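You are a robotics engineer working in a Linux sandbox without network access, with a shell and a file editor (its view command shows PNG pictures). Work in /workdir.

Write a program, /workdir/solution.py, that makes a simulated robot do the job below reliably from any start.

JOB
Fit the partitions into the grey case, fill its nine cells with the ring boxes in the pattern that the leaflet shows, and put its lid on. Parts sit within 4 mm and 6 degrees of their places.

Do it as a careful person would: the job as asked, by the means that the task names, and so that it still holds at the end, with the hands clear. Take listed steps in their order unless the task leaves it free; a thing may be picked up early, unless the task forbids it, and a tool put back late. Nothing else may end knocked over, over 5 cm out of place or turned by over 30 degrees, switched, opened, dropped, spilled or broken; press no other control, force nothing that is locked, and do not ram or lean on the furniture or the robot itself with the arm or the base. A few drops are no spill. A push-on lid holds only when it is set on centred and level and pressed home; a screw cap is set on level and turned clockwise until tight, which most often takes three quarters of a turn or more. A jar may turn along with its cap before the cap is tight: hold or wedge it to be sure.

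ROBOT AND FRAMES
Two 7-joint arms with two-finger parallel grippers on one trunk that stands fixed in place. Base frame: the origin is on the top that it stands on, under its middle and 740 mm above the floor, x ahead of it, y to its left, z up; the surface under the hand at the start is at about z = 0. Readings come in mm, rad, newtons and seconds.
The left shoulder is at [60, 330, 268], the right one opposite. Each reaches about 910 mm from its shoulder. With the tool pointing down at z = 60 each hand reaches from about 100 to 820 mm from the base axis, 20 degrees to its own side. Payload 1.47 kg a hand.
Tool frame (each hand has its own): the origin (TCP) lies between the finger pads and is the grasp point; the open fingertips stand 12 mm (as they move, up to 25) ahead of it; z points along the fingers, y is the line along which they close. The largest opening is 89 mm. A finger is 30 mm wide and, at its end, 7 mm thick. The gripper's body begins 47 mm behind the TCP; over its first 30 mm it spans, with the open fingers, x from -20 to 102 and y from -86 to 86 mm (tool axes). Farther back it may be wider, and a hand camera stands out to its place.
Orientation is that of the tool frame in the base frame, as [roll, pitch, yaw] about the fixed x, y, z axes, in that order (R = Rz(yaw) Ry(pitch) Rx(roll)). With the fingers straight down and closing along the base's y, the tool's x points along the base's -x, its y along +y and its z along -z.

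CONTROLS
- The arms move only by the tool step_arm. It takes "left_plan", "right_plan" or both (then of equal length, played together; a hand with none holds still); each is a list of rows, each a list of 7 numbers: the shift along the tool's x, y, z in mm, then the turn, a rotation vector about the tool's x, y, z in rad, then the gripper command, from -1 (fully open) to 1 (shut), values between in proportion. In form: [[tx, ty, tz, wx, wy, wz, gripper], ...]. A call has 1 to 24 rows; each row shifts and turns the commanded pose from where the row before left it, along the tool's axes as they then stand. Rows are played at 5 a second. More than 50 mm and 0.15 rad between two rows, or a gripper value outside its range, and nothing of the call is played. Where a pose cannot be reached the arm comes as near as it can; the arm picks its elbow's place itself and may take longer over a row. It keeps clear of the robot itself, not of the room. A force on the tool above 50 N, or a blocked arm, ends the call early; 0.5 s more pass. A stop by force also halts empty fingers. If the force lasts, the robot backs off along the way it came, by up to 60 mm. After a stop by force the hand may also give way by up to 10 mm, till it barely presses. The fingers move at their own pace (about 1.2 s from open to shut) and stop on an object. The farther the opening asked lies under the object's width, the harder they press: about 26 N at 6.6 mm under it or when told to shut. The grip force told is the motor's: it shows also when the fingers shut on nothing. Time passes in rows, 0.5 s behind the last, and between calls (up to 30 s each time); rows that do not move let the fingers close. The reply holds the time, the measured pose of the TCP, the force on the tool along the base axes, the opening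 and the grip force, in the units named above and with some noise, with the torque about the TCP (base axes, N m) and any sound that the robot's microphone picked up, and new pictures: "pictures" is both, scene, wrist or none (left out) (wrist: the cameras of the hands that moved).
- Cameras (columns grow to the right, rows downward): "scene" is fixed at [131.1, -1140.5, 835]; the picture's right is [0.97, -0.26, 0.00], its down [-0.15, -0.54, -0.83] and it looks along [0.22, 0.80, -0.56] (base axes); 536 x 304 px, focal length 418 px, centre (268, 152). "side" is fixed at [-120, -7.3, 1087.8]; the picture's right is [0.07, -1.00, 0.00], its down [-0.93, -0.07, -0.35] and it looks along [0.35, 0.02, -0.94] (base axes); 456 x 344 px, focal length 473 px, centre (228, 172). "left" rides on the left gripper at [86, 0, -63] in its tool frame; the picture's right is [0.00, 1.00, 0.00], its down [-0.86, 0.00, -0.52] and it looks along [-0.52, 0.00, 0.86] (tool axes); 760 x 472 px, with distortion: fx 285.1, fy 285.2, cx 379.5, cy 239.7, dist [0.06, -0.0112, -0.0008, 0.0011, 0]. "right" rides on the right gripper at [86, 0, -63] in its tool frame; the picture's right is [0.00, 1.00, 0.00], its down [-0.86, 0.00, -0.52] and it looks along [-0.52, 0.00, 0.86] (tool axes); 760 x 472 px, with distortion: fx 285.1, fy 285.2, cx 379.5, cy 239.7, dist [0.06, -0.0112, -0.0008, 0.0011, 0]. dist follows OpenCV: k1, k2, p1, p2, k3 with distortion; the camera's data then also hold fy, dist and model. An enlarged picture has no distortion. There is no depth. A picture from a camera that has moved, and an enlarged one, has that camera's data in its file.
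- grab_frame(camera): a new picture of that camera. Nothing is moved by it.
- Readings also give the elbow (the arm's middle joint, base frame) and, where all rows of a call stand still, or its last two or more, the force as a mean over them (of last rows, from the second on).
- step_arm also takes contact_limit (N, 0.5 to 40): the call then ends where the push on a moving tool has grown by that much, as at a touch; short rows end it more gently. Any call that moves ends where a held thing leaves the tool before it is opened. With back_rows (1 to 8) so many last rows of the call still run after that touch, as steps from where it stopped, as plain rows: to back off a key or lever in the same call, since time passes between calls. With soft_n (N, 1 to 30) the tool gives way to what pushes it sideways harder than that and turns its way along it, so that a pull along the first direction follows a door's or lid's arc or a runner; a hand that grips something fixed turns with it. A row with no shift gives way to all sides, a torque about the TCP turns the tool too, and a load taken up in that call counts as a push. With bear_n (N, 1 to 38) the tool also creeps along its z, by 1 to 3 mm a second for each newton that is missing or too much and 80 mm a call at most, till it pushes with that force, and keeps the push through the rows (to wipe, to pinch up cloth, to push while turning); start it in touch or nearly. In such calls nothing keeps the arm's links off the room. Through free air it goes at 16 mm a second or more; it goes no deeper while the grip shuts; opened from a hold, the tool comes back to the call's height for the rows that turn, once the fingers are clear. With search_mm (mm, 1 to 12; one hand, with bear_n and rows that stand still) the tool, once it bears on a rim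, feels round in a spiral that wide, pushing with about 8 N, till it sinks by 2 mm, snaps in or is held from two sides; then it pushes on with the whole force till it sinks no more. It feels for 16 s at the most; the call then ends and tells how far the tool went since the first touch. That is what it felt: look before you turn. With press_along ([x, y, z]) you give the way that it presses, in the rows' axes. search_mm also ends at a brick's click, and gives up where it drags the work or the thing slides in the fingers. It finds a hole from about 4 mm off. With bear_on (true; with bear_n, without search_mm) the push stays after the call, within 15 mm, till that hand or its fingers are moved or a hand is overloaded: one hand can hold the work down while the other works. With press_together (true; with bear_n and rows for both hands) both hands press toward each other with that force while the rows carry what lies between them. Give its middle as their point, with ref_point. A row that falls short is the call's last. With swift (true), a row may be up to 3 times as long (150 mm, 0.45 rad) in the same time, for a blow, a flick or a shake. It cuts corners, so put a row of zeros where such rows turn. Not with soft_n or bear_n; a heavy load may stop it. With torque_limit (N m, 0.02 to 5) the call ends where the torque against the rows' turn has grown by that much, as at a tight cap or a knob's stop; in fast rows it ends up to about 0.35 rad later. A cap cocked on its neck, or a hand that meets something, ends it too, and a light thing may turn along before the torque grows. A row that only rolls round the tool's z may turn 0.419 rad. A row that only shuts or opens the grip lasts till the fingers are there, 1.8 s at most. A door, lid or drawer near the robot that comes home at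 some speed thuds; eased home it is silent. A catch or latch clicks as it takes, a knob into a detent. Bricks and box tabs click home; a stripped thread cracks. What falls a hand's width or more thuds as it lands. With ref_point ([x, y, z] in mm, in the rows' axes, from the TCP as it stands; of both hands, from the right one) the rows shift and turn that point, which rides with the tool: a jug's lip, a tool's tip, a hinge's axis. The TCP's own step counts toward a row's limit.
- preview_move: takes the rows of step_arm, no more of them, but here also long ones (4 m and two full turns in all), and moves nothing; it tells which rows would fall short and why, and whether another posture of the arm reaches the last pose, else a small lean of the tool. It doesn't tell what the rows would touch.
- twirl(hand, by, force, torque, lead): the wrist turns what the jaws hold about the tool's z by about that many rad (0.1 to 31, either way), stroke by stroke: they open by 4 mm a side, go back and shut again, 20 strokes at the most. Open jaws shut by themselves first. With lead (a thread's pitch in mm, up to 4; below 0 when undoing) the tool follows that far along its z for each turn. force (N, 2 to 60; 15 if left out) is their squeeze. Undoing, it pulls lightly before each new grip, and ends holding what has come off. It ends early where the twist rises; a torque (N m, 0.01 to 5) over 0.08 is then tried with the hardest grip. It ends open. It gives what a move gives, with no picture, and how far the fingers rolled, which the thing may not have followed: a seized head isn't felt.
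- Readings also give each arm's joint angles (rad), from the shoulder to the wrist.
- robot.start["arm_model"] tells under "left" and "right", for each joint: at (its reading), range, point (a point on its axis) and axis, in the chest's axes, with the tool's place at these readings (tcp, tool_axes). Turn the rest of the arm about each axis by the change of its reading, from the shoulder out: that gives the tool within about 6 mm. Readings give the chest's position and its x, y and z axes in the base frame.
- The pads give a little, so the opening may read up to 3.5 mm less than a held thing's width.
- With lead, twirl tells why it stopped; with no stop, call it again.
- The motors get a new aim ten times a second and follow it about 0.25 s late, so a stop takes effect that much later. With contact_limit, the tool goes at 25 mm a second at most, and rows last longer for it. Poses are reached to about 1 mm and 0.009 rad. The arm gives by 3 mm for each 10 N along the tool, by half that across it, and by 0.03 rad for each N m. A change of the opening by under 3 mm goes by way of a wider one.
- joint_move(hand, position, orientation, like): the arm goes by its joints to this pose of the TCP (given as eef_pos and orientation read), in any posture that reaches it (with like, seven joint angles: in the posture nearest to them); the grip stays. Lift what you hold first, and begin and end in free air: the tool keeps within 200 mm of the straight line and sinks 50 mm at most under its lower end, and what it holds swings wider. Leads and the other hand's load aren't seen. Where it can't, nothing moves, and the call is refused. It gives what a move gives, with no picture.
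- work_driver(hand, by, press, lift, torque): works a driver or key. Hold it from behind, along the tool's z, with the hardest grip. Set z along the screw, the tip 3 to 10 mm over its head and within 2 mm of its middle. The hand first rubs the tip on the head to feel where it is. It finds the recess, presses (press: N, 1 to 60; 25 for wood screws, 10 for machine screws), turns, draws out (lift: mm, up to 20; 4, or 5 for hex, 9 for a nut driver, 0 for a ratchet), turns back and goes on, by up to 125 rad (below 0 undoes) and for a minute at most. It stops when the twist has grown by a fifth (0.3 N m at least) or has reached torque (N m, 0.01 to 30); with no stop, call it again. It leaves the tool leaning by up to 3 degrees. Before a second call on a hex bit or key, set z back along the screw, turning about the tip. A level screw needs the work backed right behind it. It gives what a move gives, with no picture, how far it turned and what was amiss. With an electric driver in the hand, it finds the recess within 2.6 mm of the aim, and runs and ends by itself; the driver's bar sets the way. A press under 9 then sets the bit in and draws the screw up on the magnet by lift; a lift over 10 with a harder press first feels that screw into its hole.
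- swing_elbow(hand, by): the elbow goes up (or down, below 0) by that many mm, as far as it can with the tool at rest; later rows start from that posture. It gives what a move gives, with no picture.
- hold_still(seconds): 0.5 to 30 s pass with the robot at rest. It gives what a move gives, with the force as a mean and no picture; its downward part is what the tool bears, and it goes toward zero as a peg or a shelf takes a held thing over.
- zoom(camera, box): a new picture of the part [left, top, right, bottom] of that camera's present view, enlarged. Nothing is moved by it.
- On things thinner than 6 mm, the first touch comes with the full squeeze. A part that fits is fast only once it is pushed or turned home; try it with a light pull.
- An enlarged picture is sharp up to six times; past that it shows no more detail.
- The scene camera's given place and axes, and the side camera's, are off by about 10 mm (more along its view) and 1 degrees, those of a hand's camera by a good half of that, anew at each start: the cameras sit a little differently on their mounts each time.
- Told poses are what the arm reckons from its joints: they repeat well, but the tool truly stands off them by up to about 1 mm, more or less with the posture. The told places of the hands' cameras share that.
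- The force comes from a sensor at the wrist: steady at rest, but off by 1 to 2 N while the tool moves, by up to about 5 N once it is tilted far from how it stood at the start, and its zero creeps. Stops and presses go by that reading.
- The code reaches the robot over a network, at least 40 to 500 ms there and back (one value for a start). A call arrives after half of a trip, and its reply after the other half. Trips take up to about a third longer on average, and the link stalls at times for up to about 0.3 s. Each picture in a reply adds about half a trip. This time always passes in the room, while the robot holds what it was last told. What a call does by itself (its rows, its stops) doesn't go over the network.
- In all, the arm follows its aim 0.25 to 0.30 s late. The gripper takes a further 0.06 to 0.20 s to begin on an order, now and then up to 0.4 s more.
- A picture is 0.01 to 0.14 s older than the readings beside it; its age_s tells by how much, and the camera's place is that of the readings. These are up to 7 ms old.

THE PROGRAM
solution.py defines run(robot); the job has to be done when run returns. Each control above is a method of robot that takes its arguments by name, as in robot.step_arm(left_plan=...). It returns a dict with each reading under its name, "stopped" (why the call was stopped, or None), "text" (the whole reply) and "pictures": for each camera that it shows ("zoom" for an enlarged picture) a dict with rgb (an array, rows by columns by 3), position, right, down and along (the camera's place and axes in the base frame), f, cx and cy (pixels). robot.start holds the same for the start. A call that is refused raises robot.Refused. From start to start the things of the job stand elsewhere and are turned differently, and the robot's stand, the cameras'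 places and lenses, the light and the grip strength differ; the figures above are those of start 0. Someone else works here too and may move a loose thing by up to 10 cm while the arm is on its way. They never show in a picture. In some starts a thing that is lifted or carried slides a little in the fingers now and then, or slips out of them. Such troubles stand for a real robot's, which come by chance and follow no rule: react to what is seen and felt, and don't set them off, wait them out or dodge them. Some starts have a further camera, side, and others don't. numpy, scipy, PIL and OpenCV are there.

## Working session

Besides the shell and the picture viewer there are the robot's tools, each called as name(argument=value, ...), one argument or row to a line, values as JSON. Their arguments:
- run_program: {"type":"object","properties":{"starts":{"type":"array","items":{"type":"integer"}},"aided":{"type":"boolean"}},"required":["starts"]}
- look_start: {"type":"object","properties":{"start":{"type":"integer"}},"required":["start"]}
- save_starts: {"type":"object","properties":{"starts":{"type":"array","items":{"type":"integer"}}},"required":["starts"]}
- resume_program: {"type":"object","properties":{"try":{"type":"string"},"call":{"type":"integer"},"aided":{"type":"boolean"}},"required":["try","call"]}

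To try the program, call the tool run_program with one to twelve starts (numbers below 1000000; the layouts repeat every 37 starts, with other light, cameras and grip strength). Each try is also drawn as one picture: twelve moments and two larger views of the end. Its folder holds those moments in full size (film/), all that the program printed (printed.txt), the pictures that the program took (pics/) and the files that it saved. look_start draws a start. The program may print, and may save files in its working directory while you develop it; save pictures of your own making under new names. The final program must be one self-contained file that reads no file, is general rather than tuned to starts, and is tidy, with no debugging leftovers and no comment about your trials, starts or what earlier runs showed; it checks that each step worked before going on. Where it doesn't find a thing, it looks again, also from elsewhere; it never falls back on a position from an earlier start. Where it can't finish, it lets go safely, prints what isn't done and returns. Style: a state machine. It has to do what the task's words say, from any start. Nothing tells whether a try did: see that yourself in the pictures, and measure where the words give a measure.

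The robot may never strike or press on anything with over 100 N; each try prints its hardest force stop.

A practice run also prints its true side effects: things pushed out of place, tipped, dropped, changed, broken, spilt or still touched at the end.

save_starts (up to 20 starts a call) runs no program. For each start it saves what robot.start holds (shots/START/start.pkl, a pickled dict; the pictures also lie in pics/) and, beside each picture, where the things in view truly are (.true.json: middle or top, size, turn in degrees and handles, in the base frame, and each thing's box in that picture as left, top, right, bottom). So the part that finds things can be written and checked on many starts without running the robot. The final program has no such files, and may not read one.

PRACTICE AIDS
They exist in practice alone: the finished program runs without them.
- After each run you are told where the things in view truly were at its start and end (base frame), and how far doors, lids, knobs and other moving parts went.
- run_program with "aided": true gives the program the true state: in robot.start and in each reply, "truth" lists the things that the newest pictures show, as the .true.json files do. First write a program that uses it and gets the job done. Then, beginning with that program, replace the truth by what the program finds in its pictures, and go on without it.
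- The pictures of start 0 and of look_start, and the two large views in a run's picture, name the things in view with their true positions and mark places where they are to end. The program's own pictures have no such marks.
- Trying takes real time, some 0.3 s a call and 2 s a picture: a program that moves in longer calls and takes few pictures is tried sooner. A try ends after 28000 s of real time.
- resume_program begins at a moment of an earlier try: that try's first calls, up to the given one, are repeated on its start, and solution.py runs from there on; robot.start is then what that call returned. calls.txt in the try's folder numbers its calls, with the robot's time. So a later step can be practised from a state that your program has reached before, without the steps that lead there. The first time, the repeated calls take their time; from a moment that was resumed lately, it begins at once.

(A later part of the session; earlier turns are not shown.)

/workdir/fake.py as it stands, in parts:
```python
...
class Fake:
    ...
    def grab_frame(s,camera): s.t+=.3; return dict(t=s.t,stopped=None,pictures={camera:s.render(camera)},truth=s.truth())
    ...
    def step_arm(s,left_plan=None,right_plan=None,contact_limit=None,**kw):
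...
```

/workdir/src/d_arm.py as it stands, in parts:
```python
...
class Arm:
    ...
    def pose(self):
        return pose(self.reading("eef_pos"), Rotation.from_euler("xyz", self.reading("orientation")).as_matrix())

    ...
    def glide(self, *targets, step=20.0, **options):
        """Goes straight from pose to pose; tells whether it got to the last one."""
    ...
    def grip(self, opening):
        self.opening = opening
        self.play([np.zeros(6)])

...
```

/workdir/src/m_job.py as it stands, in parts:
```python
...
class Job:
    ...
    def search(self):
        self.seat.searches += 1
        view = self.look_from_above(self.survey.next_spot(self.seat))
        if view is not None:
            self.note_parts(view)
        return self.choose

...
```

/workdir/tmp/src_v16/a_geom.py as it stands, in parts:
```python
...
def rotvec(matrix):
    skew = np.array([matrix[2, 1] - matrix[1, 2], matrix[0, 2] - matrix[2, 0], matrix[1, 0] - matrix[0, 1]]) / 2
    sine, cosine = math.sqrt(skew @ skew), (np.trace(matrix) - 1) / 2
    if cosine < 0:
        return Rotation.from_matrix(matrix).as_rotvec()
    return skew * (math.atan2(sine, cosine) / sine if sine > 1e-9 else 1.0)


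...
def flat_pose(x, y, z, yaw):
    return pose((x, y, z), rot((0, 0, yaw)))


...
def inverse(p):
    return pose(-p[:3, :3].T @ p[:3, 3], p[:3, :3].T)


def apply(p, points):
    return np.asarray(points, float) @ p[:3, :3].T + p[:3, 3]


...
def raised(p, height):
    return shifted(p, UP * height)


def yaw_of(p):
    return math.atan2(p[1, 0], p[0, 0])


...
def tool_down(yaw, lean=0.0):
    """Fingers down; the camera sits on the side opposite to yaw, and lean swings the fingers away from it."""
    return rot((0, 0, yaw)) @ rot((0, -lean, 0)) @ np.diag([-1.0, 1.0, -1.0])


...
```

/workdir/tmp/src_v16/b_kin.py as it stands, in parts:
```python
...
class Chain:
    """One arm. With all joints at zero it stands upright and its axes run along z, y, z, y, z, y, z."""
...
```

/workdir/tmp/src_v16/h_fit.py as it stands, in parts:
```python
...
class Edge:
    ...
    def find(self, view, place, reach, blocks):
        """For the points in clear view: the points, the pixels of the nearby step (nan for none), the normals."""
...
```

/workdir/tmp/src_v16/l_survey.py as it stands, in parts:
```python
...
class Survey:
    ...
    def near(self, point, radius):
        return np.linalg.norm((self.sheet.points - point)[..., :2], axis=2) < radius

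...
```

```bash
cd /workdir && cat t_track.py; echo ------; cat t_track2.py; sed -n 362,545p runs/025_start188/log.txt | grep -vE "^\[|saw|pic " | cut -c1-170 | head -90
```

```text
from dev import *
for run in sys.argv[1:]:
    L=pickle.load(open(f'runs/{run}/log2.pkl','rb')); print('==',run)
    last={}
    for i,r in enumerate(L):
        if r['case'] is None or not r['truth']: continue
        for x in r['truth']:
            if 'ring box' not in x['name'] or abs(x['centre'][2]-23)>1: continue
            loc=apply(inverse(r['case']),x['centre']); cell=(int(round(loc[0]/56)),int(round(loc[1]/68)))
            c=np.array(x['centre'][:2])
            if cell in last and np.abs(c-last[cell][0]).max()>1.1:
                print(f"  pic {last[cell][1]}->{i} {r['state']} {r['part'][:2]} w {r['width']} tool {apply(inverse(r['case']),r['tool'][:3,3])} : cell {cell} {x['name']} moved {c-last[cell][0]}")
            last[cell]=(c,i)
------
from dev import *
for run in sys.argv[1:]:
    L=pickle.load(open(f'runs/{run}/log2.pkl','rb'))
    last={}
    for i,r in enumerate(L):
        if r['case'] is None or not r['truth']: continue
        now={}
        for x in r['truth']:
            if 'ring box' not in x['name'] or abs(x['centre'][2]-23)>1: continue
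            loc=apply(inverse(r['case']),x['centre']); cell=(int(round(loc[0]/56)),int(round(loc[1]/68)))
            now[cell]=np.array(x['centre'][:2])
        if r['state']=='verify' and r['part'][0]=='box' and r['width']<50:
            loc=apply(inverse(r['case']),r['part'][2][:3,3]); c=(int(round(loc[0]/56)),int(round(loc[1]/68))); n=(c[0]+1,c[1])
            if n in last and n in now and c in now:
                t=r['tool']; tip=t[:3,3]+t[:3,2]*tip_reach(40)
                print(run[4:],i,c,'lean %.0f'%(180-math.degrees(tilt_of(t))),'roll %.1f'%math.degrees(t[2,1]),'tipz %.1f'%(tip[2]-60),'tipx-box %.1f'%(tip[0]-now[c][0]),'gap before',last[n][0]-now[c][0]-40,'after',now[n][0]-now[c][0]-40,'moved',now[n]-last[n],'w',r['width'],'toolx',t[:2,0].round())
        last.update(now)
    held: [259.1  -9.8  75.2] yaw 89.9 tilt 0.6 err [ 0.1  0.2 -0.8] yaw -0.1 vs expected [ 0.   0.2 -0. ] yaw -0.0 tilt 0.5
    case ok False moved [0. 0.] 0.00 err [-0.5  0.4] 0.03
    #226 stopped step_arm: stopped in row 16 (left hand): the force on the tool changed by as much as was asked; the commanded pose now lies on the row's line, as far alo
    lowered: gap -0.3 F [0. 0. 1.] T [-6. -4. -1.]
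    case ok True moved [-0.1 -0.6] -0.04 err [-0.6 -0.2] -0.01
    measure green ring box: [259.6 -10.8  23. ] yaw 90.0 tilt 0.0 err [-0.4 -0.8  0. ] yaw 0.0
    in_place True: [-0.6 -1.2  0. ] yaw 0.0 tilt 0.0
    -> blue ring box at (-56, -68) in the case: right cost 2.8 from [265.9 285.4  20. ] yaw 15.4 tilt 0.0 grasp [ 0.   0.  29.5] w 40.0 open 56.0 tilt 0
    measure blue ring box: [266.1 285.7  20. ] yaw 15.4 tilt 0.0 err [1.1 0.7 0. ] yaw 0.4
    held: [259.1 -78.7  74.8] yaw 90.0 tilt 0.8 err [ 1.1  0.3 -0.2] yaw 0.0 vs expected [-1.4 -1.1 -0.7] yaw -0.1 tilt 0.6
    case ok False moved [0. 0.] 0.00 err [-0.6 -0.2] -0.01
    #244 stopped step_arm: stopped in row 16 (right hand): the force on the tool changed by as much as was asked; the commanded pose now lies on the row's line, as far al
    lowered: gap -0.8 F [-0.1 -0.6  1.4] T [-3.  4. -3.]
    case ok True moved [0.5 1. ] -0.11 err [-0.   0.7] -0.11
    measure blue ring box: [257.7 -76.5  23. ] yaw 90.0 tilt 0.0 err [0.7 1.5 0. ] yaw 0.0
    in_place True: [0.6 1.1 0. ] yaw 0.1 tilt 0.0
    -> lid at (0, 0) in the case: right cost 1.3 from [ 535.5 -291.2   14. ] yaw 106.9 tilt 0.0 grasp [ 0.   0.  41.5] w 22.0 open 40.0 tilt 0
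    case ok True moved [-0.3 -0.2] 0.09 err [-0.3  0.6] -0.02
    measure blue ring box: [370.9  60.   23. ] yaw -90.0 tilt 0.0 err [-0.1  1.   0. ] yaw -0.0
    in_place True: [ 1.4 -0.1  0. ] yaw -0.0 tilt 0.0
    measure green ring box: [372.4 -11.   23. ] yaw 89.9 tilt 0.0 err [0.4 1.  0. ] yaw -0.1
    in_place True: [-1.6 -1.7  0. ] yaw -0.0 tilt 0.0
    measure red ring box: [374.6 -79.3  23. ] yaw 89.8 tilt 0.0 err [0.6 0.7 0. ] yaw -0.2
    in_place False: [-1.9 -4.   0. ] yaw -0.2 tilt 0.0
    measure cream ring box: [315.9  62.4  23. ] yaw 90.0 tilt 0.0 err [-0.1  1.4  0. ] yaw -0.0
    in_place False: [ 3.9 -1.2  0. ] yaw -0.0 tilt 0.0
    measure yellow ring box: [316.6  -7.5  23. ] yaw 89.8 tilt 0.0 err [0.6 0.5 0. ] yaw -0.2
    in_place True: [ 1.9 -1.9  0. ] yaw -0.2 tilt 0.0
    measure cream ring box: [315.9 -76.3  23. ] yaw -89.9 tilt 0.0 err [-0.1  0.7  0. ] yaw 0.1
    in_place True: [ 1.2 -1.3  0. ] yaw 0.2 tilt 0.0
    measure red ring box: [260.   58.7  23. ] yaw 90.2 tilt 0.0 err [-0.   0.7  0. ] yaw 0.2
    in_place True: [ 0.1 -1.3  0. ] yaw 0.2 tilt 0.0
    measure green ring box: [259.8  -9.3  23. ] yaw 90.0 tilt 0.0 err [-0.2  0.7  0. ] yaw 0.0
    in_place True: [ 0.1 -1.1  0. ] yaw 0.1 tilt 0.0
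    measure blue ring box: [257.4 -76.6  23. ] yaw 90.0 tilt 0.0 err [0.4 1.4 0. ] yaw 0.0
    in_place True: [0.8 1.3 0. ] yaw 0.1 tilt 0.0
    in_place False: [-1.9 -4.   0. ] yaw -0.2 tilt 0.0
    -> red ring box at (56, -68) in the case: right cost 3.8 from [374.6 -79.3  23. ] yaw 89.8 tilt 0.0 grasp [ 0.   0.  37.8] w 40.0 open 48.0 tilt 0
    measure red ring box: [374.5 -79.9  23. ] yaw 89.7 tilt 0.0 err [0.5 0.1 0. ] yaw -0.3
    held: [370.5 -77.   74.6] yaw 89.7 tilt 1.0 err [ 0.5  1.  -0.4] yaw -0.3 vs expected [ 0.4  1.  -0.4] yaw -0.1 tilt 0.7
    case ok True moved [ 0.1 -0.7] 0.02 err [-0.2 -0.2] 0.00
    #261 stopped step_arm: stopped in row 16 (right hand): the force on the tool changed by as much as was asked; the commanded pose now lies on the row's line, as far al
    lowered: gap -0.1 F [ 0.1 -0.8  0.8] T [ 6. 11.  0.]
    case ok True moved [0.1 0.1] -0.01 err [-0.1 -0. ] -0.01
    measure red ring box: [372.2 -78.8  23. ] yaw 89.9 tilt 0.0 err [0.2 0.2 0. ] yaw -0.1
    in_place True: [-0.7 -1.3  0. ] yaw -0.1 tilt 0.0
    in_place False: [ 4.5 -1.   0. ] yaw -0.0 tilt 0.0
    -> cream ring box at (0, 68) in the case: right cost 4.1 from [315.9  62.4  23. ] yaw 90.0 tilt 0.0 grasp [ 0.   0.  37.8] w 40.0 open 48.0 tilt 0
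    measure cream ring box: [316.   61.8  23. ] yaw 90.1 tilt 0.0 err [-0.   0.8  0. ] yaw 0.1
    held: [315.3  57.5  74.4] yaw 89.7 tilt 0.1 err [0.3 0.5 0.4] yaw -0.3 vs expected [-0.5  0.8 -0.1] yaw -0.0 tilt 0.4
    case ok False moved [0. 0.] 0.00 err [-0.1 -0. ] -0.01
    #276 stopped step_arm: stopped in row 16 (right hand): the force on the tool changed by as much as was asked; the commanded pose now lies on the row's line, as far al
    lowered: gap -0.1 F [ 0.1 -0.7  0.6] T [ 2.  6. -2.]
    case ok False moved [0. 0.] 0.00 err [-0.1 -0. ] -0.01
    measure cream ring box: [315.7  58.8  23. ] yaw 89.8 tilt 0.0 err [0.7 0.8 0. ] yaw -0.2
    in_place True: [ 0.8 -0.8  0. ] yaw -0.2 tilt 0.0
    -> lid at (0, 0) in the case: right cost 1.3 from [ 535.5 -291.2   14. ] yaw 106.9 tilt 0.0 grasp [ 0.   0.  41.5] w 22.0 open 40.0 tilt 0
    case ok True moved [-0.1  0.2] 0.09 err [-0.2  0.1] 0.09
    measure blue ring box: None NONE
    measure green ring box: [372.3 -11.4  23. ] yaw 89.5 tilt 0.0 err [0.3 0.6 0. ] yaw -0.5
    in_place True: [-1.6 -1.5  0. ] yaw -0.6 tilt 0.0
    measure red ring box: [372.  -78.6  23. ] yaw 89.7 tilt 0.0 err [0.  0.4 0. ] yaw -0.3
    in_place True: [-0.9 -1.1  0. ] yaw -0.4 tilt 0.0
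    measure cream ring box: [315.6  58.9  23. ] yaw 89.6 tilt 0.0 err [0.6 0.9 0. ] yaw -0.4
    in_place True: [ 0.8 -0.9  0. ] yaw -0.5 tilt 0.0
    measure yellow ring box: [316.7  -7.8  23. ] yaw 90.0 tilt 0.0 err [0.7 0.2 0. ] yaw -0.0
    in_place False: [ 2.  -1.9  0. ] yaw -0.1 tilt 0.0
    measure cream ring box: [316.  -76.6  23. ] yaw -89.9 tilt 0.0 err [0.  0.4 0. ] yaw 0.1
    in_place True: [ 1.3 -1.1  0. ] yaw 0.0 tilt 0.0
    measure red ring box: [260.   58.4  23. ] yaw 90.1 tilt 0.0 err [0.  0.4 0. ] yaw 0.1
    in_place True: [ 0.3 -1.3  0. ] yaw 0.0 tilt 0.0
    measure green ring box: [259.9  -9.8  23. ] yaw 90.4 tilt 0.0 err [-0.1  0.2  0. ] yaw 0.4
    in_place True: [ 0.2 -1.2  0. ] yaw 0.3 tilt 0.0
    measure blue ring box: [257.6 -77.   23. ] yaw 90.1 tilt 0.0 err [0.6 1.  0. ] yaw 0.1
    in_place True: [0.9 1.3 0. ] yaw 0.0 tilt 0.0
    case ok True moved [0.1 0.6] -0.08 err [-0.2  0.7] 0.01
    measure blue ring box: [371.  60.  23.] yaw -90.4 tilt 0.0 err [-0.  1.  0.] yaw -0.4
    in_place True: [ 1.3 -0.2  0. ] yaw -0.4 tilt 0.0
    in_place True: [ 1.4 -1.8  0. ] yaw -0.0 tilt 0.0
    -> lid at (0, 0) in the case: right cost 1.3 from [ 535.5 -291.2   14. ] yaw 106.9 tilt 0.0 grasp [ 0.   0.  41.5] w 22.0 open 40.0 tilt 0
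    case ok True moved [ 0. -0.] -0.01 err [-0.2  0.7] -0.01
    measure blue ring box: [371.1  60.1  23. ] yaw -90.5 tilt 0.0 err [0.1 1.1 0. ] yaw -0.5
    in_place True: [ 1.4 -0.2  0. ] yaw -0.5 tilt 0.0
    measure green ring box: [372.4 -11.   23. ] yaw 89.7 tilt 0.0 err [0.4 1.  0. ] yaw -0.3
    in_place True: [-1.6 -1.6  0. ] yaw -0.2 tilt 0.0
    measure red ring box: [372.4 -78.4  23. ] yaw 90.1 tilt 0.0 err [0.4 0.6 0. ] yaw 0.1
    in_place True: [-1.1 -1.5  0. ] yaw 0.1 tilt 0.0
    measure cream ring box: [315.6  59.4  23. ] yaw 89.3 tilt 0.0 err [0.6 1.4 0. ] yaw -0.7
    in_place True: [ 0.7 -0.8  0. ] yaw -0.7 tilt 0.0
    measure yellow ring box: [316.7  -7.4  23. ] yaw 90.0 tilt 0.0 err [0.7 0.6 0. ] yaw -0.0
```

```bash
cd /workdir && python t_track.py $(ls runs | grep 025_) | cut -c1-200
```

```text
== 025_start188
  pic 51->52 verify ('box', 'cream') w 43.7 tool [  1.48 -67.98 113.37] : cell (1, -1) red ring box moved [2. 0.]
  pic 55->56 verify ('box', 'red') w 43.7 tool [-53.69  68.14 113.03] : cell (0, 1) cream ring box moved [2. 0.]
  pic 67->69 verify ('box', 'red') w 43.7 tool [ 57.52 -67.85 120.82] : cell (1, -1) red ring box moved [-2.  1.]
  pic 70->72 verify ('box', 'cream') w 43.7 tool [  2.1   67.47 121.11] : cell (0, 1) cream ring box moved [-1. -3.]
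== 025_start189
== 025_start190
  pic 47->48 verify ('box', 'cream') w 44.1 tool [  1.05  70.43 113.23] : cell (1, 1) blue ring box moved [2. 1.]
  pic 51->52 verify ('box', 'yellow') w 57.7 tool [ -2.18   2.   111.26] : cell (0, 1) cream ring box moved [1. 2.]
  pic 55->56 verify ('box', 'cream') w 44.1 tool [  1.3  -65.58 112.25] : cell (1, -1) red ring box moved [2. 0.]
  pic 63->64 verify ('box', 'green') w 44.1 tool [-55.39   1.34 113.6 ] : cell (0, 0) yellow ring box moved [3. 0.]
  pic 65->67 verify ('box', 'green') w 44.1 tool [-54.23   1.13 121.01] : cell (-1, 0) green ring box moved [-1. -2.]
  pic 70->71 verify ('box', 'blue') w 44.1 tool [-54.87 -65.67 112.89] : cell (0, -1) cream ring box moved [4. 0.]
  pic 73->75 verify ('box', 'cream') w 44.1 tool [  0.82  70.23 121.07] : cell (0, 1) cream ring box moved [-1. -2.]
  pic 76->78 verify ('box', 'cream') w 44.1 tool [ -2.27 -68.77 120.85] : cell (0, -1) cream ring box moved [-6. -2.]
  pic 79->81 verify ('box', 'red') w 44.1 tool [-54.58  69.62 120.88] : cell (-1, 1) red ring box moved [ 2. -5.]
== 025_start193
  pic 50->51 verify ('box', 'cream') w 57.6 tool [  3.76 -65.89 114.29] : cell (0, 0) yellow ring box moved [0. 2.]
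  pic 65->67 verify ('box', 'yellow') w 43.6 tool [ -1.79  -0.92 121.39] : cell (0, 0) yellow ring box moved [-2. -3.]
== 025_start194
  pic 39->40 verify ('box', 'cream') w 43.5 tool [ -1.88  68.75 112.76] : cell (1, 1) blue ring box moved [3. 0.]
  pic 55->56 verify ('box', 'green') w 43.5 tool [-57.1   -0.25 112.83] : cell (0, 0) yellow ring box moved [6. 0.]
  pic 59->60 verify ('box', 'blue') w 43.5 tool [-55.83 -71.22 113.03] : cell (0, -1) cream ring box moved [2. 0.]
  pic 62->64 verify ('box', 'yellow') w 57.6 tool [ -3.27  -1.56 119.84] : cell (0, 0) yellow ring box moved [-5. -2.]
== 025_start195
== 025_start196
  pic 39->40 verify ('box', 'cream') w 43.7 tool [  0.54  67.06 112.56] : cell (1, 1) blue ring box moved [2. 0.]
  pic 43->44 verify ('box', 'yellow') w 43.7 tool [ -0.36   1.65 112.69] : cell (1, 0) green ring box moved [2. 0.]
  pic 62->64 verify ('box', 'blue') w 43.7 tool [ 57.12  67.73 112.4 ] : cell (1, 1) blue ring box moved [-2.  0.]
== 025_start197
  pic 70->72 verify ('box', 'green') w 43.9 tool [ 58.16  -0.46 122.3 ] : cell (1, 0) green ring box moved [0. 3.]
== 025_start198
== 025_start199
  pic 69->71 verify ('box', 'green') w 43.5 tool [-54.52  -0.22 121.73] : cell (-1, 0) green ring box moved [2. 4.]
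== 025_start202
== 025_start203
  pic 49->50 verify ('box', 'cream') w 43.7 tool [  2.46 -64.35 116.4 ] : cell (1, -1) red ring box moved [2. 0.]
```

```bash
cd /workdir && grep -n "pic 55 " -A12 runs/025_start194/log.txt | cut -c1-330; grep -n "pic 70 " -A10 runs/025_start190/log.txt | cut -c1-330; grep -n "pic 63 " -A10 runs/025_start190/log.txt | cut -c1-330
```

```text
325:    pic 55 call 217 tool [305.8 -59.8 105.9]
326-    held: [305.4 -59.   75.6] yaw 90.0 tilt 0.6 err [-1.6  0.  -0.4] yaw 0.0 vs expected [ 0.7  0.3 -0.5] yaw 0.0 tilt 0.5
327-    case ok True moved [ 0.1 -0.1] -0.08 err [-1.9 -0.9] 0.03
328-[380s #217] set_box
329-    #218 stopped step_arm: stopped in row 16 (left hand): the force on the tool changed by as much as was asked; the commanded pose now lies on the row's line, as far along as the tool got pos [307.8 -61.7  53. ] F [0.  0.  0.6] w 39.3
330-    lowered: gap -0.3 F [0.  0.  0.6] T [-1. -3. -1.]
331-[384s #218] release
332-[388s #221] verify
333-    pic 56 call 222 tool [306.  -61.2 112.8]
334-    case ok True moved [ 0.  -0.1] -0.01 err [-1.9 -1.1] 0.02
335-    measure green ring box: [306.4 -61.2  23. ] yaw 89.9 tilt 0.0 err [-1.6 -0.2  0. ] yaw -0.1
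336-    in_place True: [-0.1  0.7  0. ] yaw -0.2 tilt 0.0
337-[388s #222] choose
455:    pic 70 call 279 tool [ 307.5 -175.9  104.8]
456-    held: [ 306.3 -176.3   74.5] yaw -89.4 tilt 0.3 err [-1.7  1.7 -0.5] yaw 0.6 vs expected [ 0.5 -1.3 -0.2] yaw 0.1 tilt 0.3
457-    case ok True moved [-0.1  0.6] 0.06 err [-1.6  0.2] 0.23
458-[484s #279] set_box
459-    #280 stopped step_arm: stopped in row 16 (right hand): the force on the tool changed by as much as was asked; the commanded pose now lies on the row's line, as far along as the tool got pos [ 308.6 -176.4   53.2] F [ 0.7 -0.6  1.2] w 39.4
460-    lowered: gap -0.1 F [ 0.7 -0.6  1.2] T [12. 13.  2.]
461-[488s #280] release
462-[493s #283] verify
463-    pic 71 call 284 tool [ 308.8 -174.7  112.9]
464-    case ok True moved [-0.3 -0.1] 0.04 err [-1.9  0.1] 0.27
465-    measure blue ring box: [ 307.3 -176.4   23. ] yaw -90.0 tilt 0.0 err [-1.7  0.6  0. ] yaw 0.0
407:    pic 63 call 248 tool [ 309.2 -104.1  104.9]
408-    held: [ 307.9 -104.6   74. ] yaw 90.1 tilt 0.4 err [-1.1  2.4 -1. ] yaw 0.1 vs expected [-0.3  1.4 -1. ] yaw -0.1 tilt 0.6
409-    case ok False moved [0. 0.] 0.00 err [0.4 3.3] -0.00
410-[437s #248] set_box
411-    #249 stopped step_arm: stopped in row 16 (right hand): the force on the tool changed by as much as was asked; the commanded pose now lies on the row's line, as far along as the tool got pos [ 310.6 -104.9   53.4] F [ 0.5 -0.2  1.3] w 39.4
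412-    lowered: gap -0.5 F [ 0.5 -0.2  1.3] T [ 7. 11.  2.]
413-[442s #249] release
414-[446s #252] verify
415-    pic 64 call 253 tool [ 310.  -104.3  113.6]
416-    case ok True moved [-1.8 -3. ] 0.20 err [-1.4  0.3] 0.19
417-    measure green ring box: [ 309.4 -106.1   23. ] yaw 90.2 tilt 0.0 err [-0.6  0.9  0. ] yaw 0.2
```

```bash
cd /workdir && cat > solution.py <<'F'
import numpy as np
def run(robot):
    s=robot.start
    h='left' if s['left_eef_pos'][2]<100 else 'right'
    def show(tag):
        r=robot.grab_frame(camera=h)
        print(tag,[(x['name'][:3],x['centre'][:2],x['yaw']) for x in r['truth'] if 'ring box' in x['name'] and x['name'][:3] in('yel','gre')])
    G=lambda w:1-2*w/88.8
    show('start')
    print(s[h+'_grip_width'],s[h+'_grip_force'],s[h+'_eef_pos'],s[h+'_orientation'])
    for rows in [[(0,0,35)],[(0,0,43.5)],[(0,-15,43.5)]*4]:
        r=robot.step_arm(**{h+'_plan':[[0,y,z,0,0,0,G(w)] for y,z,w in rows]}); print(rows[0],r['t'],r[h+'_grip_width'],r[h+'_grip_force'],r[h+'_eef_pos'],r[h+'_contact_force'])
        show('')
F
```

```text
(no output)
```

resume_program(
  try="025_start194",
  call=218,
  aided=true,
)

```text
start 194: the program ran to its end; ended at 388 s after 7 calls; force stops 0; side effects: none; picture: runs/026_start194/film.png
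truly, at the start (base frame, mm): long partition middle [229.0, -315.0, 17.0], turned -90.0 degrees; short partition middle [297.0, -315.0, 17.0], turned -90.0 degrees; long partition middle [263.0, -315.0, 17.0], turned -90.0 degrees; short partition middle [331.0, -315.0, 17.0], turned -90.0 degrees; red ring box middle [317.0, 150.0, 20.0], turned 67.0 degrees; green ring box middle [425.0, 275.0, 20.0], turned 120.0 degrees; blue ring box middle [450.0, 149.0, 20.0], turned 165.0 degrees; cream ring box middle [190.0, 259.0, 20.0], turned -35.0 degrees; yellow ring box middle [558.0, 335.0, 20.0], turned -13.0 degrees; cream ring box middle [172.0, 113.0, 20.0], turned 108.0 degrees; blue ring box middle [281.0, 230.0, 20.0], turned -99.0 degrees; green ring box middle [194.0, -53.0, 20.0], turned 35.0 degrees; red ring box middle [306.0, 399.0, 20.0], turned 101.0 degrees; window lid middle [550.0, -338.0, 24.0], turned 78.0 degrees; case leaflet middle [618.0, 35.0, 133.0], turned -91.0 degrees; trade case middle [365.0, -60.0, 13.0], turned -90.0 degrees
truly, at the end (base frame, mm): long partition middle [336.0, -60.0, 14.0], turned -90.0 degrees; short partition middle [364.0, -26.0, 14.0], turned 0.0 degrees; long partition middle [392.0, -60.0, 14.0], turned -90.0 degrees; short partition middle [364.0, -95.0, 14.0], turned 0.0 degrees; red ring box middle [420.0, -128.0, 23.0], turned 90.0 degrees; green ring box middle [420.0, -61.0, 23.0], turned 90.0 degrees; blue ring box middle [422.0, 7.0, 23.0], turned 90.0 degrees; cream ring box middle [364.0, -129.0, 23.0], turned -90.0 degrees; yellow ring box middle [369.0, -59.0, 23.0], turned -90.0 degrees; cream ring box middle [365.0, 8.0, 23.0], turned 90.0 degrees; blue ring box middle [281.0, 230.0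, 20.0], turned -99.0 degrees; green ring box middle [308.0, -61.0, 23.0], turned 90.0 degrees; red ring box middle [309.0, 7.0, 23.0], turned 90.0 degrees; window lid middle [550.0, -338.0, 24.0], turned 78.0 degrees; trade case middle [365.0, -60.0, 13.0], turned -90.0 degrees; case leaflet middle [618.0, 35.0, 133.0], turned -91.0 degrees
start [('gre', [420.0, -61.0], 90.0), ('yel', [363.0, -59.0], -90.0), ('gre', [308.0, -61.0], 90.0)]
39.3 22.8 [307.7, -61.9, 53.0] [-3.137, -0.001, -1.571]
(0, 0, 35) 385.0 39.6 12.9 [307.7, -61.9, 52.9] [-0.1, 0.1, -0.1]
 [('gre', [420.0, -61.0], 90.0), ('yel', [363.0, -59.0], -90.0), ('gre', [308.0, -61.0], 90.0)]
(0, 0, 43.5) 386.5 43.5 0.1 [307.7, -61.9, 52.9] [-0.1, -0.1, -0.2]
 [('gre', [420.0, -61.0], 90.0), ('yel', [369.0, -59.0], -90.0), ('gre', [308.0, -61.0], 90.0)]
(0, -15, 43.5) 388.0 43.5 0.0 [307.1, -61.1, 112.8] [0.2, 0.5, -0.2]
 [('gre', [420.0, -61.0], 90.0), ('yel', [369.0, -59.0], -90.0), ('gre', [308.0, -61.0], 90.0)]
```

```bash
cd /workdir && cat > mkexp.sh <<'G'
cat > solution.py <<F
import numpy as np
def run(robot):
    s=robot.start
    h='left' if s['left_eef_pos'][2]<100 else 'right'
    def show():
        r=robot.grab_frame(camera=h)
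        return [(x['name'][:3],x['centre'][:2]) for x in r['truth'] if 'ring box' in x['name'] and x['name'][:3] in('yel','gre') and x['centre'][0]<400]
    G=lambda w:1-2*w/88.8
    for rows in $1:
        t=robot.hold_still(seconds=0.5)['t']
        r=robot.step_arm(**{h+'_plan':[[0,y,z,0,0,0,G(w)] for y,z,w in rows]}); print(rows,round(r['t']-t,1),r[h+'_grip_width'],r[h+'_grip_force'],r[h+'_eef_pos'],show())
F
G
bash mkexp.sh "[[(0,0,35)],[(0,0,39)],[(0,0,43.5)],[(0,0,47)],[(0,0,50.5)],[(0,0,54)]]"
```

```text
(no output)
```

resume_program(
  try="025_start194",
  call=218,
  aided=true,
)

```text
start 194: the program ran to its end; ended at 399 s after 18 calls; force stops 0; side effects: ring box is still touched; picture: runs/027_start194/film.png
truly, at the start (base frame, mm): long partition middle [229.0, -315.0, 17.0], turned -90.0 degrees; short partition middle [297.0, -315.0, 17.0], turned -90.0 degrees; long partition middle [263.0, -315.0, 17.0], turned -90.0 degrees; short partition middle [331.0, -315.0, 17.0], turned -90.0 degrees; red ring box middle [317.0, 150.0, 20.0], turned 67.0 degrees; green ring box middle [425.0, 275.0, 20.0], turned 120.0 degrees; blue ring box middle [450.0, 149.0, 20.0], turned 165.0 degrees; cream ring box middle [190.0, 259.0, 20.0], turned -35.0 degrees; yellow ring box middle [558.0, 335.0, 20.0], turned -13.0 degrees; cream ring box middle [172.0, 113.0, 20.0], turned 108.0 degrees; blue ring box middle [281.0, 230.0, 20.0], turned -99.0 degrees; green ring box middle [194.0, -53.0, 20.0], turned 35.0 degrees; red ring box middle [306.0, 399.0, 20.0], turned 101.0 degrees; window lid middle [550.0, -338.0, 24.0], turned 78.0 degrees; case leaflet middle [618.0, 35.0, 133.0], turned -91.0 degrees; trade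 case middle [365.0, -60.0, 13.0], turned -90.0 degrees
truly, at the end (base frame, mm): long partition middle [336.0, -60.0, 14.0], turned -90.0 degrees; short partition middle [364.0, -26.0, 14.0], turned 0.0 degrees; long partition middle [392.0, -60.0, 14.0], turned -90.0 degrees; short partition middle [364.0, -95.0, 14.0], turned 0.0 degrees; red ring box middle [420.0, -128.0, 23.0], turned 90.0 degrees; green ring box middle [420.0, -61.0, 23.0], turned 90.0 degrees; blue ring box middle [422.0, 7.0, 23.0], turned 90.0 degrees; cream ring box middle [364.0, -129.0, 23.0], turned -90.0 degrees; yellow ring box middle [369.0, -59.0, 23.0], turned -90.0 degrees; cream ring box middle [365.0, 8.0, 23.0], turned 90.0 degrees; blue ring box middle [281.0, 230.0, 20.0], turned -99.0 degrees; green ring box middle [308.0, -61.0, 23.0], turned 90.0 degrees; red ring box middle [309.0, 7.0, 23.0], turned 90.0 degrees; window lid middle [550.0, -338.0, 24.0], turned 78.0 degrees; trade case middle [365.0, -60.0, 13.0], turned -90.0 degrees; case leaflet middle [618.0, 35.0, 133.0], turned -91.0 degrees
[(0, 0, 35)] 1.3 39.6 13.1 [307.6, -61.7, 52.9] [('yel', [363.0, -59.0]), ('gre', [308.0, -60.0])]
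[(0, 0, 39)] 1.6 40.0 1.3 [307.7, -61.7, 52.9] [('yel', [369.0, -59.0]), ('gre', [308.0, -60.0])]
[(0, 0, 43.5)] 1.3 44.0 0.0 [307.7, -61.7, 52.9] [('yel', [369.0, -59.0]), ('gre', [308.0, -61.0])]
[(0, 0, 47)] 1.3 46.8 0.1 [307.7, -61.7, 52.9] [('yel', [369.0, -59.0]), ('gre', [308.0, -61.0])]
[(0, 0, 50.5)] 1.3 50.8 0.1 [307.7, -61.7, 52.9] [('yel', [369.0, -59.0]), ('gre', [308.0, -61.0])]
[(0, 0, 54)] 1.3 54.1 0.0 [307.7, -61.7, 52.9] [('yel', [369.0, -59.0]), ('gre', [308.0, -61.0])]
```

```bash
cd /workdir && grep -nE "^\[.*carry|->" runs/025_start194/log.txt | sed -n 9,20p | cut -c1-170; cat src/[a-l]_*.py > solution.py && cat >> solution.py <<'E'

def run(robot):
    np.set_printoptions(precision=1, suppress=True, linewidth=200)
    rd = dict(robot.start)
    class A(Arm):
        def __init__(self, robot, name, readings):
            self.robot, self.name, self.readings = robot, name, readings
            self.chain = Chain(robot.start["arm_model"][name], robot.start["chest position"])
            self.opening = 0
            self.aim = self.pose
    arm = A(robot, "left" if rd["left_eef_pos"][2] < 200 else "right", rd)
    def truth(near):
        T = [x for x in robot.grab_frame(camera=arm.name)["truth"] if "ring box" in x["name"]]
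        x = min(T, key=lambda x: np.linalg.norm(np.array(x["centre"][:2]) - near[:2]))
        return flat_pose(*x["centre"], math.radians(x["yaw"]))
    nb = flat_pose(306, 399, 20, math.radians(101))
    R = min((tool_down(yaw_of(nb) + k * math.pi) for k in (0, 1)), key=lambda R: np.linalg.norm(rotvec(R.T @ arm.pose[:3, :3])))
    def spot(nb, z):
        p = apply(nb, (0, 55, 0))
        return pose((p[0], p[1], z), R)
    print(arm.glide(raised(arm.aim, 20), spot(nb, 130), spot(nb, 52)), arm.pose[:3, 3])
    out = []
    V = [(43.5,), (35, 43.5), (35, 44.5), (35, 46), (44.5,), (46,), (36, 43), (25, 43.5)]
    for v in V * 4:
        nb = truth(nb[:3, 3])
        arm.glide(spot(nb, 52), spot(nb, 49.6), step=4)
        nb = truth(nb[:3, 3]); w0 = arm.width
        ts = []
        for w in v:
            t = robot.hold_still(seconds=0.5)["t"]; arm.grip(w); ts.append((round(arm.readings["t"] - t, 1), arm.width))
        new = truth(nb[:3, 3])
        out.append((v, f"{v} from {w0} {ts} pushed {apply(inverse(nb), new[:3, 3])[1]:.1f}"))
        nb = new
        arm.grip(0); arm.glide(raised(arm.aim, 2.4), step=4)
    print("\n".join(o[1] for o in sorted(out, key=lambda o: V.index(o[0]))))
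E
```

```text
151:    -> blue ring box at (56, 68) in the case: left cost 1.1 from [449.6 150.5  20. ] yaw 165.3 tilt 0.0 grasp [ 0.   0.  29.5] w 40.0 open 56.0 tilt 0
159:[178s #90] carry
177:    -> green ring box at (56, 0) in the case: left cost 1.2 from [423.6 275.7  20. ] yaw 120.3 tilt 0.0 grasp [ 0.   0.  29.5] w 40.0 open 56.0 tilt 0
185:[202s #108] carry
200:    -> red ring box at (56, -68) in the case: left cost 1.9 from [315.6 149.   20. ] yaw 66.9 tilt 0.0 grasp [ 0.   0.  29.5] w 40.0 open 56.0 tilt 0
208:[227s #124] carry
223:    -> cream ring box at (0, 68) in the case: right cost 1.9 from [170.4 113.   20. ] yaw 108.2 tilt 0.0 grasp [ 0.   0.  29.5] w 40.0 open 56.0 tilt 0
231:[258s #142] carry
246:    -> yellow ring box at (0, 0) in the case: left cost 2.1 from [557.3 333.7  20. ] yaw 167.4 tilt 0.0 grasp [ 0.   0.  29.5] w 40.0 open 56.0 tilt 0
254:[290s #161] carry
269:    -> cream ring box at (0, -68) in the case: right cost 3.2 from [187.  261.1  20. ] yaw 145.3 tilt 0.0 grasp [ 0.   0.  29.5] w 40.0 open 56.0 tilt 0
277:[323s #181] carry
```

resume_program(
  try="025_start194",
  call=90,
  aided=true,
)

```text
start 194: the program ran to its end; ended at 432 s after 298 calls; force stops 0; side effects: none; picture: runs/028_start194/film.png
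truly, at the start (base frame, mm): long partition middle [229.0, -315.0, 17.0], turned -90.0 degrees; short partition middle [297.0, -315.0, 17.0], turned -90.0 degrees; long partition middle [263.0, -315.0, 17.0], turned -90.0 degrees; short partition middle [331.0, -315.0, 17.0], turned -90.0 degrees; red ring box middle [317.0, 150.0, 20.0], turned 67.0 degrees; green ring box middle [425.0, 275.0, 20.0], turned 120.0 degrees; blue ring box middle [450.0, 149.0, 20.0], turned 165.0 degrees; cream ring box middle [190.0, 259.0, 20.0], turned -35.0 degrees; yellow ring box middle [558.0, 335.0, 20.0], turned -13.0 degrees; cream ring box middle [172.0, 113.0, 20.0], turned 108.0 degrees; blue ring box middle [281.0, 230.0, 20.0], turned -99.0 degrees; green ring box middle [194.0, -53.0, 20.0], turned 35.0 degrees; red ring box middle [306.0, 399.0, 20.0], turned 101.0 degrees; window lid middle [550.0, -338.0, 24.0], turned 78.0 degrees; case leaflet middle [618.0, 35.0, 133.0], turned -91.0 degrees; trade case middle [365.0, -60.0, 13.0], turned -90.0 degrees
truly, at the end (base frame, mm): long partition middle [336.0, -60.0, 14.0], turned -90.0 degrees; short partition middle [364.0, -27.0, 14.0], turned 0.0 degrees; long partition middle [392.0, -61.0, 14.0], turned -90.0 degrees; short partition middle [364.0, -95.0, 14.0], turned 0.0 degrees; red ring box middle [317.0, 150.0, 20.0], turned 67.0 degrees; green ring box middle [425.0, 275.0, 20.0], turned 120.0 degrees; blue ring box middle [316.0, 310.0, 20.0], turned 121.0 degrees; cream ring box middle [190.0, 259.0, 20.0], turned -35.0 degrees; yellow ring box middle [558.0, 335.0, 20.0], turned -13.0 degrees; cream ring box middle [172.0, 113.0, 20.0], turned 108.0 degrees; blue ring box middle [281.0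, 230.0, 20.0], turned -99.0 degrees; green ring box middle [194.0, -53.0, 20.0], turned 35.0 degrees; red ring box middle [365.0, 410.0, 20.0], turned 101.0 degrees; window lid middle [550.0, -338.0, 24.0], turned 78.0 degrees
False [323.9 301.7 130.9]
(43.5,) from 39.3 [(1.0, 43.2)] pushed 0.0
(43.5,) from 0.0 [(1.6, 43.2)] pushed -1.0
(43.5,) from 0.0 [(1.6, 43.5)] pushed -1.0
(43.5,) from 0.0 [(1.6, 43.2)] pushed -2.0
(35, 43.5) from 0.0 [(1.4, 34.9), (1.0, 44.0)] pushed -1.0
(35, 43.5) from 0.0 [(1.4, 34.9), (1.1, 44.0)] pushed -2.0
(35, 43.5) from 0.0 [(1.4, 34.9), (1.0, 44.0)] pushed -2.0
(35, 43.5) from 0.0 [(1.4, 34.9), (1.2, 44.0)] pushed -2.0
(35, 44.5) from 0.0 [(1.4, 34.9), (1.2, 44.9)] pushed -2.0
(35, 44.5) from 0.0 [(1.4, 34.9), (1.2, 44.9)] pushed -2.2
(35, 44.5) from 0.0 [(1.4, 34.9), (1.1, 44.9)] pushed -3.1
(35, 44.5) from 0.0 [(1.4, 34.9), (1.2, 44.9)] pushed -3.1
(35, 46) from 0.0 [(1.4, 34.9), (1.0, 46.1)] pushed -2.2
(35, 46) from 0.0 [(1.4, 34.9), (1.1, 46.1)] pushed -2.0
(35, 46) from 0.0 [(1.3, 34.9), (1.0, 46.1)] pushed -2.0
(35, 46) from 0.0 [(1.4, 34.9), (1.2, 46.1)] pushed -3.1
(44.5,) from 0.0 [(1.6, 44.4)] pushed -1.0
(44.5,) from 0.0 [(1.5, 44.0)] pushed -2.2
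(44.5,) from 0.0 [(1.6, 44.0)] pushed -2.0
(44.5,) from 0.0 [(1.6, 44.0)] pushed -2.0
(46,) from 0.0 [(1.6, 45.6)] pushed -2.0
(46,) from 0.0 [(1.6, 45.6)] pushed -2.0
(46,) from 0.0 [(1.4, 46.1)] pushed -3.1
(46,) from 0.0 [(1.4, 46.4)] pushed -3.1
(36, 43) from 0.0 [(1.4, 36.0), (1.4, 42.8)] pushed -1.2
(36, 43) from 0.0 [(1.4, 36.0), (1.2, 42.8)] pushed -1.0
(36, 43) from 0.0 [(1.4, 36.0), (1.0, 42.8)] pushed -1.0
(36, 43) from 0.0 [(1.4, 36.0), (1.0, 42.8)] pushed -2.0
(25, 43.5) from 0.0 [(1.4, 24.8), (1.2, 44.0)] pushed -2.0
(25, 43.5) from 0.0 [(1.3, 24.8), (1.2, 44.0)] pushed -1.2
(25, 43.5) from 0.0 [(1.2, 24.8), (1.2, 44.0)] pushed -2.2
(25, 43.5) from 0.0 [(1.4, 24.8), (1.2, 44.0)] pushed -2.0
```

```bash
cd /workdir && bash mkexp.sh "[[(0,0,45)],[(0,0,0)],[(0,0,45)],[(0,0,0)],[(0,0,44.5)],[(0,0,0)],[(0,0,44.5)],[(0,0,0)],[(0,0,44)],[(0,0,0)],[(0,0,44)],[(0,0,0)],[(0,0,43.5)],[(0,0,0)],[(0,0,43.5)],[(0,0,0)],[(0,0,43)],[(0,0,0)],[(0,0,42)]]"
```

```text
(no output)
```

resume_program(
  try="025_start194",
  call=218,
  aided=true,
)

```text
start 194: the program ran to its end; ended at 430 s after 57 calls; force stops 0; side effects: none; picture: runs/029_start194/film.png
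truly, at the start (base frame, mm): long partition middle [229.0, -315.0, 17.0], turned -90.0 degrees; short partition middle [297.0, -315.0, 17.0], turned -90.0 degrees; long partition middle [263.0, -315.0, 17.0], turned -90.0 degrees; short partition middle [331.0, -315.0, 17.0], turned -90.0 degrees; red ring box middle [317.0, 150.0, 20.0], turned 67.0 degrees; green ring box middle [425.0, 275.0, 20.0], turned 120.0 degrees; blue ring box middle [450.0, 149.0, 20.0], turned 165.0 degrees; cream ring box middle [190.0, 259.0, 20.0], turned -35.0 degrees; yellow ring box middle [558.0, 335.0, 20.0], turned -13.0 degrees; cream ring box middle [172.0, 113.0, 20.0], turned 108.0 degrees; blue ring box middle [281.0, 230.0, 20.0], turned -99.0 degrees; green ring box middle [194.0, -53.0, 20.0], turned 35.0 degrees; red ring box middle [306.0, 399.0, 20.0], turned 101.0 degrees; window lid middle [550.0, -338.0, 24.0], turned 78.0 degrees; case leaflet middle [618.0, 35.0, 133.0], turned -91.0 degrees; trade case middle [365.0, -60.0, 13.0], turned -90.0 degrees
truly, at the end (base frame, mm): long partition middle [336.0, -60.0, 14.0], turned -90.0 degrees; long partition middle [392.0, -60.0, 14.0], turned -90.0 degrees; short partition middle [364.0, -95.0, 14.0], turned 0.0 degrees; red ring box middle [420.0, -128.0, 23.0], turned 90.0 degrees; green ring box middle [420.0, -61.0, 23.0], turned 90.0 degrees; blue ring box middle [422.0, 7.0, 23.0], turned 90.0 degrees; cream ring box middle [364.0, -129.0, 23.0], turned -90.0 degrees; yellow ring box middle [368.0, -60.0, 23.0], turned -90.0 degrees; cream ring box middle [364.0, 8.0, 23.0], turned 90.0 degrees; blue ring box middle [281.0, 230.0, 20.0], turned -99.0 degrees; green ring box middle [308.0, -60.0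, 23.0], turned 90.0 degrees; red ring box middle [308.0, 7.0, 23.0], turned 90.0 degrees; window lid middle [550.0, -338.0, 24.0], turned 78.0 degrees; trade case middle [365.0, -60.0, 13.0], turned -90.0 degrees; case leaflet middle [618.0, 35.0, 133.0], turned -91.0 degrees
[(0, 0, 45)] 1.0 45.2 0.0 [307.6, -61.7, 52.9] [('yel', [364.0, -59.0]), ('gre', [308.0, -60.0])]
[(0, 0, 0)] 2.1 39.3 22.7 [307.7, -61.7, 53.1] [('yel', [364.0, -59.0]), ('gre', [308.0, -60.0])]
[(0, 0, 45)] 1.0 45.2 0.0 [307.8, -61.7, 53.1] [('yel', [365.0, -59.0]), ('gre', [308.0, -60.0])]
[(0, 0, 0)] 1.7 39.3 23.6 [307.8, -61.7, 53.2] [('yel', [365.0, -59.0]), ('gre', [308.0, -60.0])]
[(0, 0, 44.5)] 1.0 44.0 0.1 [307.8, -61.7, 53.1] [('yel', [365.0, -59.0]), ('gre', [308.0, -60.0])]
[(0, 0, 0)] 1.7 39.3 22.8 [307.5, -61.8, 53.3] [('yel', [365.0, -59.0]), ('gre', [308.0, -60.0])]
[(0, 0, 44.5)] 1.2 44.4 0.1 [307.5, -61.7, 52.2] [('yel', [365.0, -59.0]), ('gre', [308.0, -60.0])]
[(0, 0, 0)] 1.2 39.3 23.6 [307.5, -61.6, 52.7] [('yel', [365.0, -59.0]), ('gre', [308.0, -61.0])]
[(0, 0, 44)] 1.2 44.4 0.1 [307.5, -61.6, 52.6] [('yel', [365.0, -59.0]), ('gre', [308.0, -60.0])]
[(0, 0, 0)] 1.2 39.3 23.9 [307.6, -61.4, 52.9] [('yel', [365.0, -59.0]), ('gre', [308.0, -60.0])]
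[(0, 0, 44)] 1.0 44.4 0.1 [307.6, -61.4, 52.8] [('yel', [365.0, -59.0]), ('gre', [308.0, -60.0])]
[(0, 0, 0)] 1.7 39.3 21.9 [307.6, -61.4, 53.0] [('yel', [365.0, -59.0]), ('gre', [308.0, -60.0])]
[(0, 0, 43.5)] 1.0 43.2 0.1 [307.7, -61.4, 53.0] [('yel', [365.0, -59.0]), ('gre', [308.0, -60.0])]
[(0, 0, 0)] 1.7 39.3 22.4 [307.7, -61.4, 53.1] [('yel', [365.0, -59.0]), ('gre', [308.0, -60.0])]
[(0, 0, 43.5)] 1.0 43.2 0.0 [307.7, -61.4, 53.1] [('yel', [365.0, -59.0]), ('gre', [308.0, -60.0])]
[(0, 0, 0)] 1.1 39.3 23.8 [307.7, -61.4, 53.3] [('yel', [365.0, -59.0]), ('gre', [308.0, -60.0])]
[(0, 0, 43)] 1.0 43.2 0.1 [307.7, -61.4, 53.2] [('yel', [365.0, -59.0]), ('gre', [308.0, -60.0])]
[(0, 0, 0)] 1.2 39.3 24.1 [307.7, -61.5, 53.4] [('yel', [365.0, -59.0]), ('gre', [308.0, -60.0])]
[(0, 0, 42)] 1.3 42.0 0.1 [307.7, -61.5, 52.4] [('yel', [368.0, -60.0]), ('gre', [308.0, -60.0])]
```

```bash
cd /workdir && python - <<'E'
import re,glob,numpy as np
for f in sorted(glob.glob('runs/01[46]_*/printed.txt')+glob.glob('runs/025_*/log.txt')):
    cur=None
    for l in open(f):
        if '->' in l: cur=re.sub(r' at \(.*?case','',l.strip()); cur=cur[3:22]+' '+cur[cur.find('grasp'):]
        m=re.search(r'vs expected \[(.*?)\] yaw (\S+) tilt (\S+)',l)
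        if m:
            v=np.array(m.group(1).split(),float)
            if np.abs(v).max()>2.5 or float(m.group(3))>2.5 or abs(float(m.group(2)))>2: print(f.split('/')[1],cur,'|',v,m.group(2),m.group(3))
        if 'left the tool' in l: print(f.split('/')[1],cur,'| SLIP',l.strip()[:25],l[l.find('pos ['):].strip()[:30])
E
```

```text
014_start49 long partition: lef grasp [-12.    0.   21.7] w 3 open 14.0 tilt 0 | SLIP #40 stopped step_arm: sto pos [ 229.7 -352.6   77.8] F [
014_start49 cream ring box: rig grasp [-0.  -3.9 30.6] w 54.0 open 70.0 tilt 14 | [-0.4  1.4 -3.5] -0.0 0.5
014_start49 red ring box: right grasp [ 0.   0.  37.8] w 40.0 open 48.0 tilt 0 | [ 1.5  0.4 -4. ] 0.2 0.3
014_start53 long partition: lef grasp [-12.    0.   21.7] w 3 open 14.0 tilt 0 | SLIP #25 stopped step_arm: sto pos [ 212.3 -352.5   76.7] F [
016_start58 blue ring box: righ grasp [ 0.   0.  29.5] w 40.0 open 56.0 tilt 0 | [ 0.8 -0.6 -0.6] -0.4 6.9
016_start67 red ring box: left  grasp [ 4.4 -0.  32.4] w 40.0 open 56.0 tilt 14 | [-0.9 -1.  -3.4] 0.1 0.9
016_start67 cream ring box: rig grasp [-4.4  0.  32.4] w 40.0 open 56.0 tilt 14 | SLIP #160 stopped joint_move:  pos [320.  -85.2 116.2] F [-0.
016_start67 cream ring box: rig grasp [-4.4  0.  32.4] w 40.0 open 56.0 tilt 14 | [-0.3 -0.  -8.3] 0.1 1.8
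016_start90 short partition: le grasp [-4.5  0.  24.6] w 3 open 14.0 tilt 14 | SLIP #80 stopped joint_move: s pos [ 310.6 -219.8   93.2] F [
016_start90 cream ring box: rig grasp [ 0.   0.  29.5] w 40.0 open 56.0 tilt 0 | [-0.  -1.  -7.9] 0.0 1.7
016_start90 lid: right cost 1.3 grasp [ 0.   0.  41.5] w 22.0 open 40.0 tilt 0 | [ 0.3  0.8 -2.9] 0.0 0.6
025_start188 cream ring box: rig grasp [ 0.   0.  29.5] w 40.0 open 56.0 tilt 0 | [-0.8 -0.9 -6.1] 0.0 1.1
025_start188 green ring box: lef grasp [ 0.   0.  29.5] w 40.0 open 56.0 tilt 0 | [ 0.5  0.6 -7.2] -0.1 0.7
025_start190 green ring box: rig grasp [ 0.   0.  29.5] w 40.0 open 56.0 tilt 0 | SLIP #139 stopped joint_move:  pos [ 421.  -108.9  105.1] F [
025_start190 red ring box: right grasp [ 0.   0.  29.5] w 40.0 open 56.0 tilt 0 | [-0.6 -1.1 -2.8] 0.2 0.3
025_start190 red ring box: right grasp [10.6 -0.  33.7] w 40.0 open 56.0 tilt 36 | [-3.6 -1.  -1.9] 0.5 1.2
025_start194 blue ring box: left grasp [ 0.   0.  29.5] w 40.0 open 56.0 tilt 0 | [-1.9  0.2 -1.1] 0.1 6.7
025_start195 lid: right cost 1.3 grasp [ 0.   0.  41.5] w 22.0 open 40.0 tilt 0 | [-0.1  0.3 -9.6] 0.0 0.5
025_start196 blue ring box: left grasp [ 0.   0.  29.5] w 40.0 open 56.0 tilt 0 | [ 0.6 -0.2 -0.9] 0.1 6.8
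025_start197 long partition: lef grasp [-12.    0.   21.7] w 3 open 14.0 tilt 0 | [-6.2  0.   0. ] 0.1 0.0
025_start198 short partition: le grasp [ 0.   0.  21.7] w 3 open 14.0 tilt 0 | SLIP #77 stopped joint_move: s pos [371.2  76.4  92. ] F [ 1.
025_start199 blue ring box: left grasp [ 0.   0.  29.5] w 40.0 open 56.0 tilt 0 | [ 0.2 -0.4 -0.8] -0.3 6.8
025_start199 green ring box: lef grasp [ 0.   0.  29.5] w 40.0 open 56.0 tilt 0 | [-0.3 -0.4 -0.9] -0.1 6.9
025_start199 red ring box: left  grasp [ 0.   0.  29.5] w 40.0 open 56.0 tilt 0 | [ 0.  -0.4 -0.9] -0.1 6.6
025_start199 green ring box: lef grasp [ 0.   0.  29.5] w 40.0 open 56.0 tilt 0 | [ 1.2 -0.3 -1. ] -0.0 6.7
025_start202 blue ring box: left grasp [ 0.   0.  29.5] w 40.0 open 56.0 tilt 0 | [-0.6 -0.8 -0.6] -0.1 7.0
```

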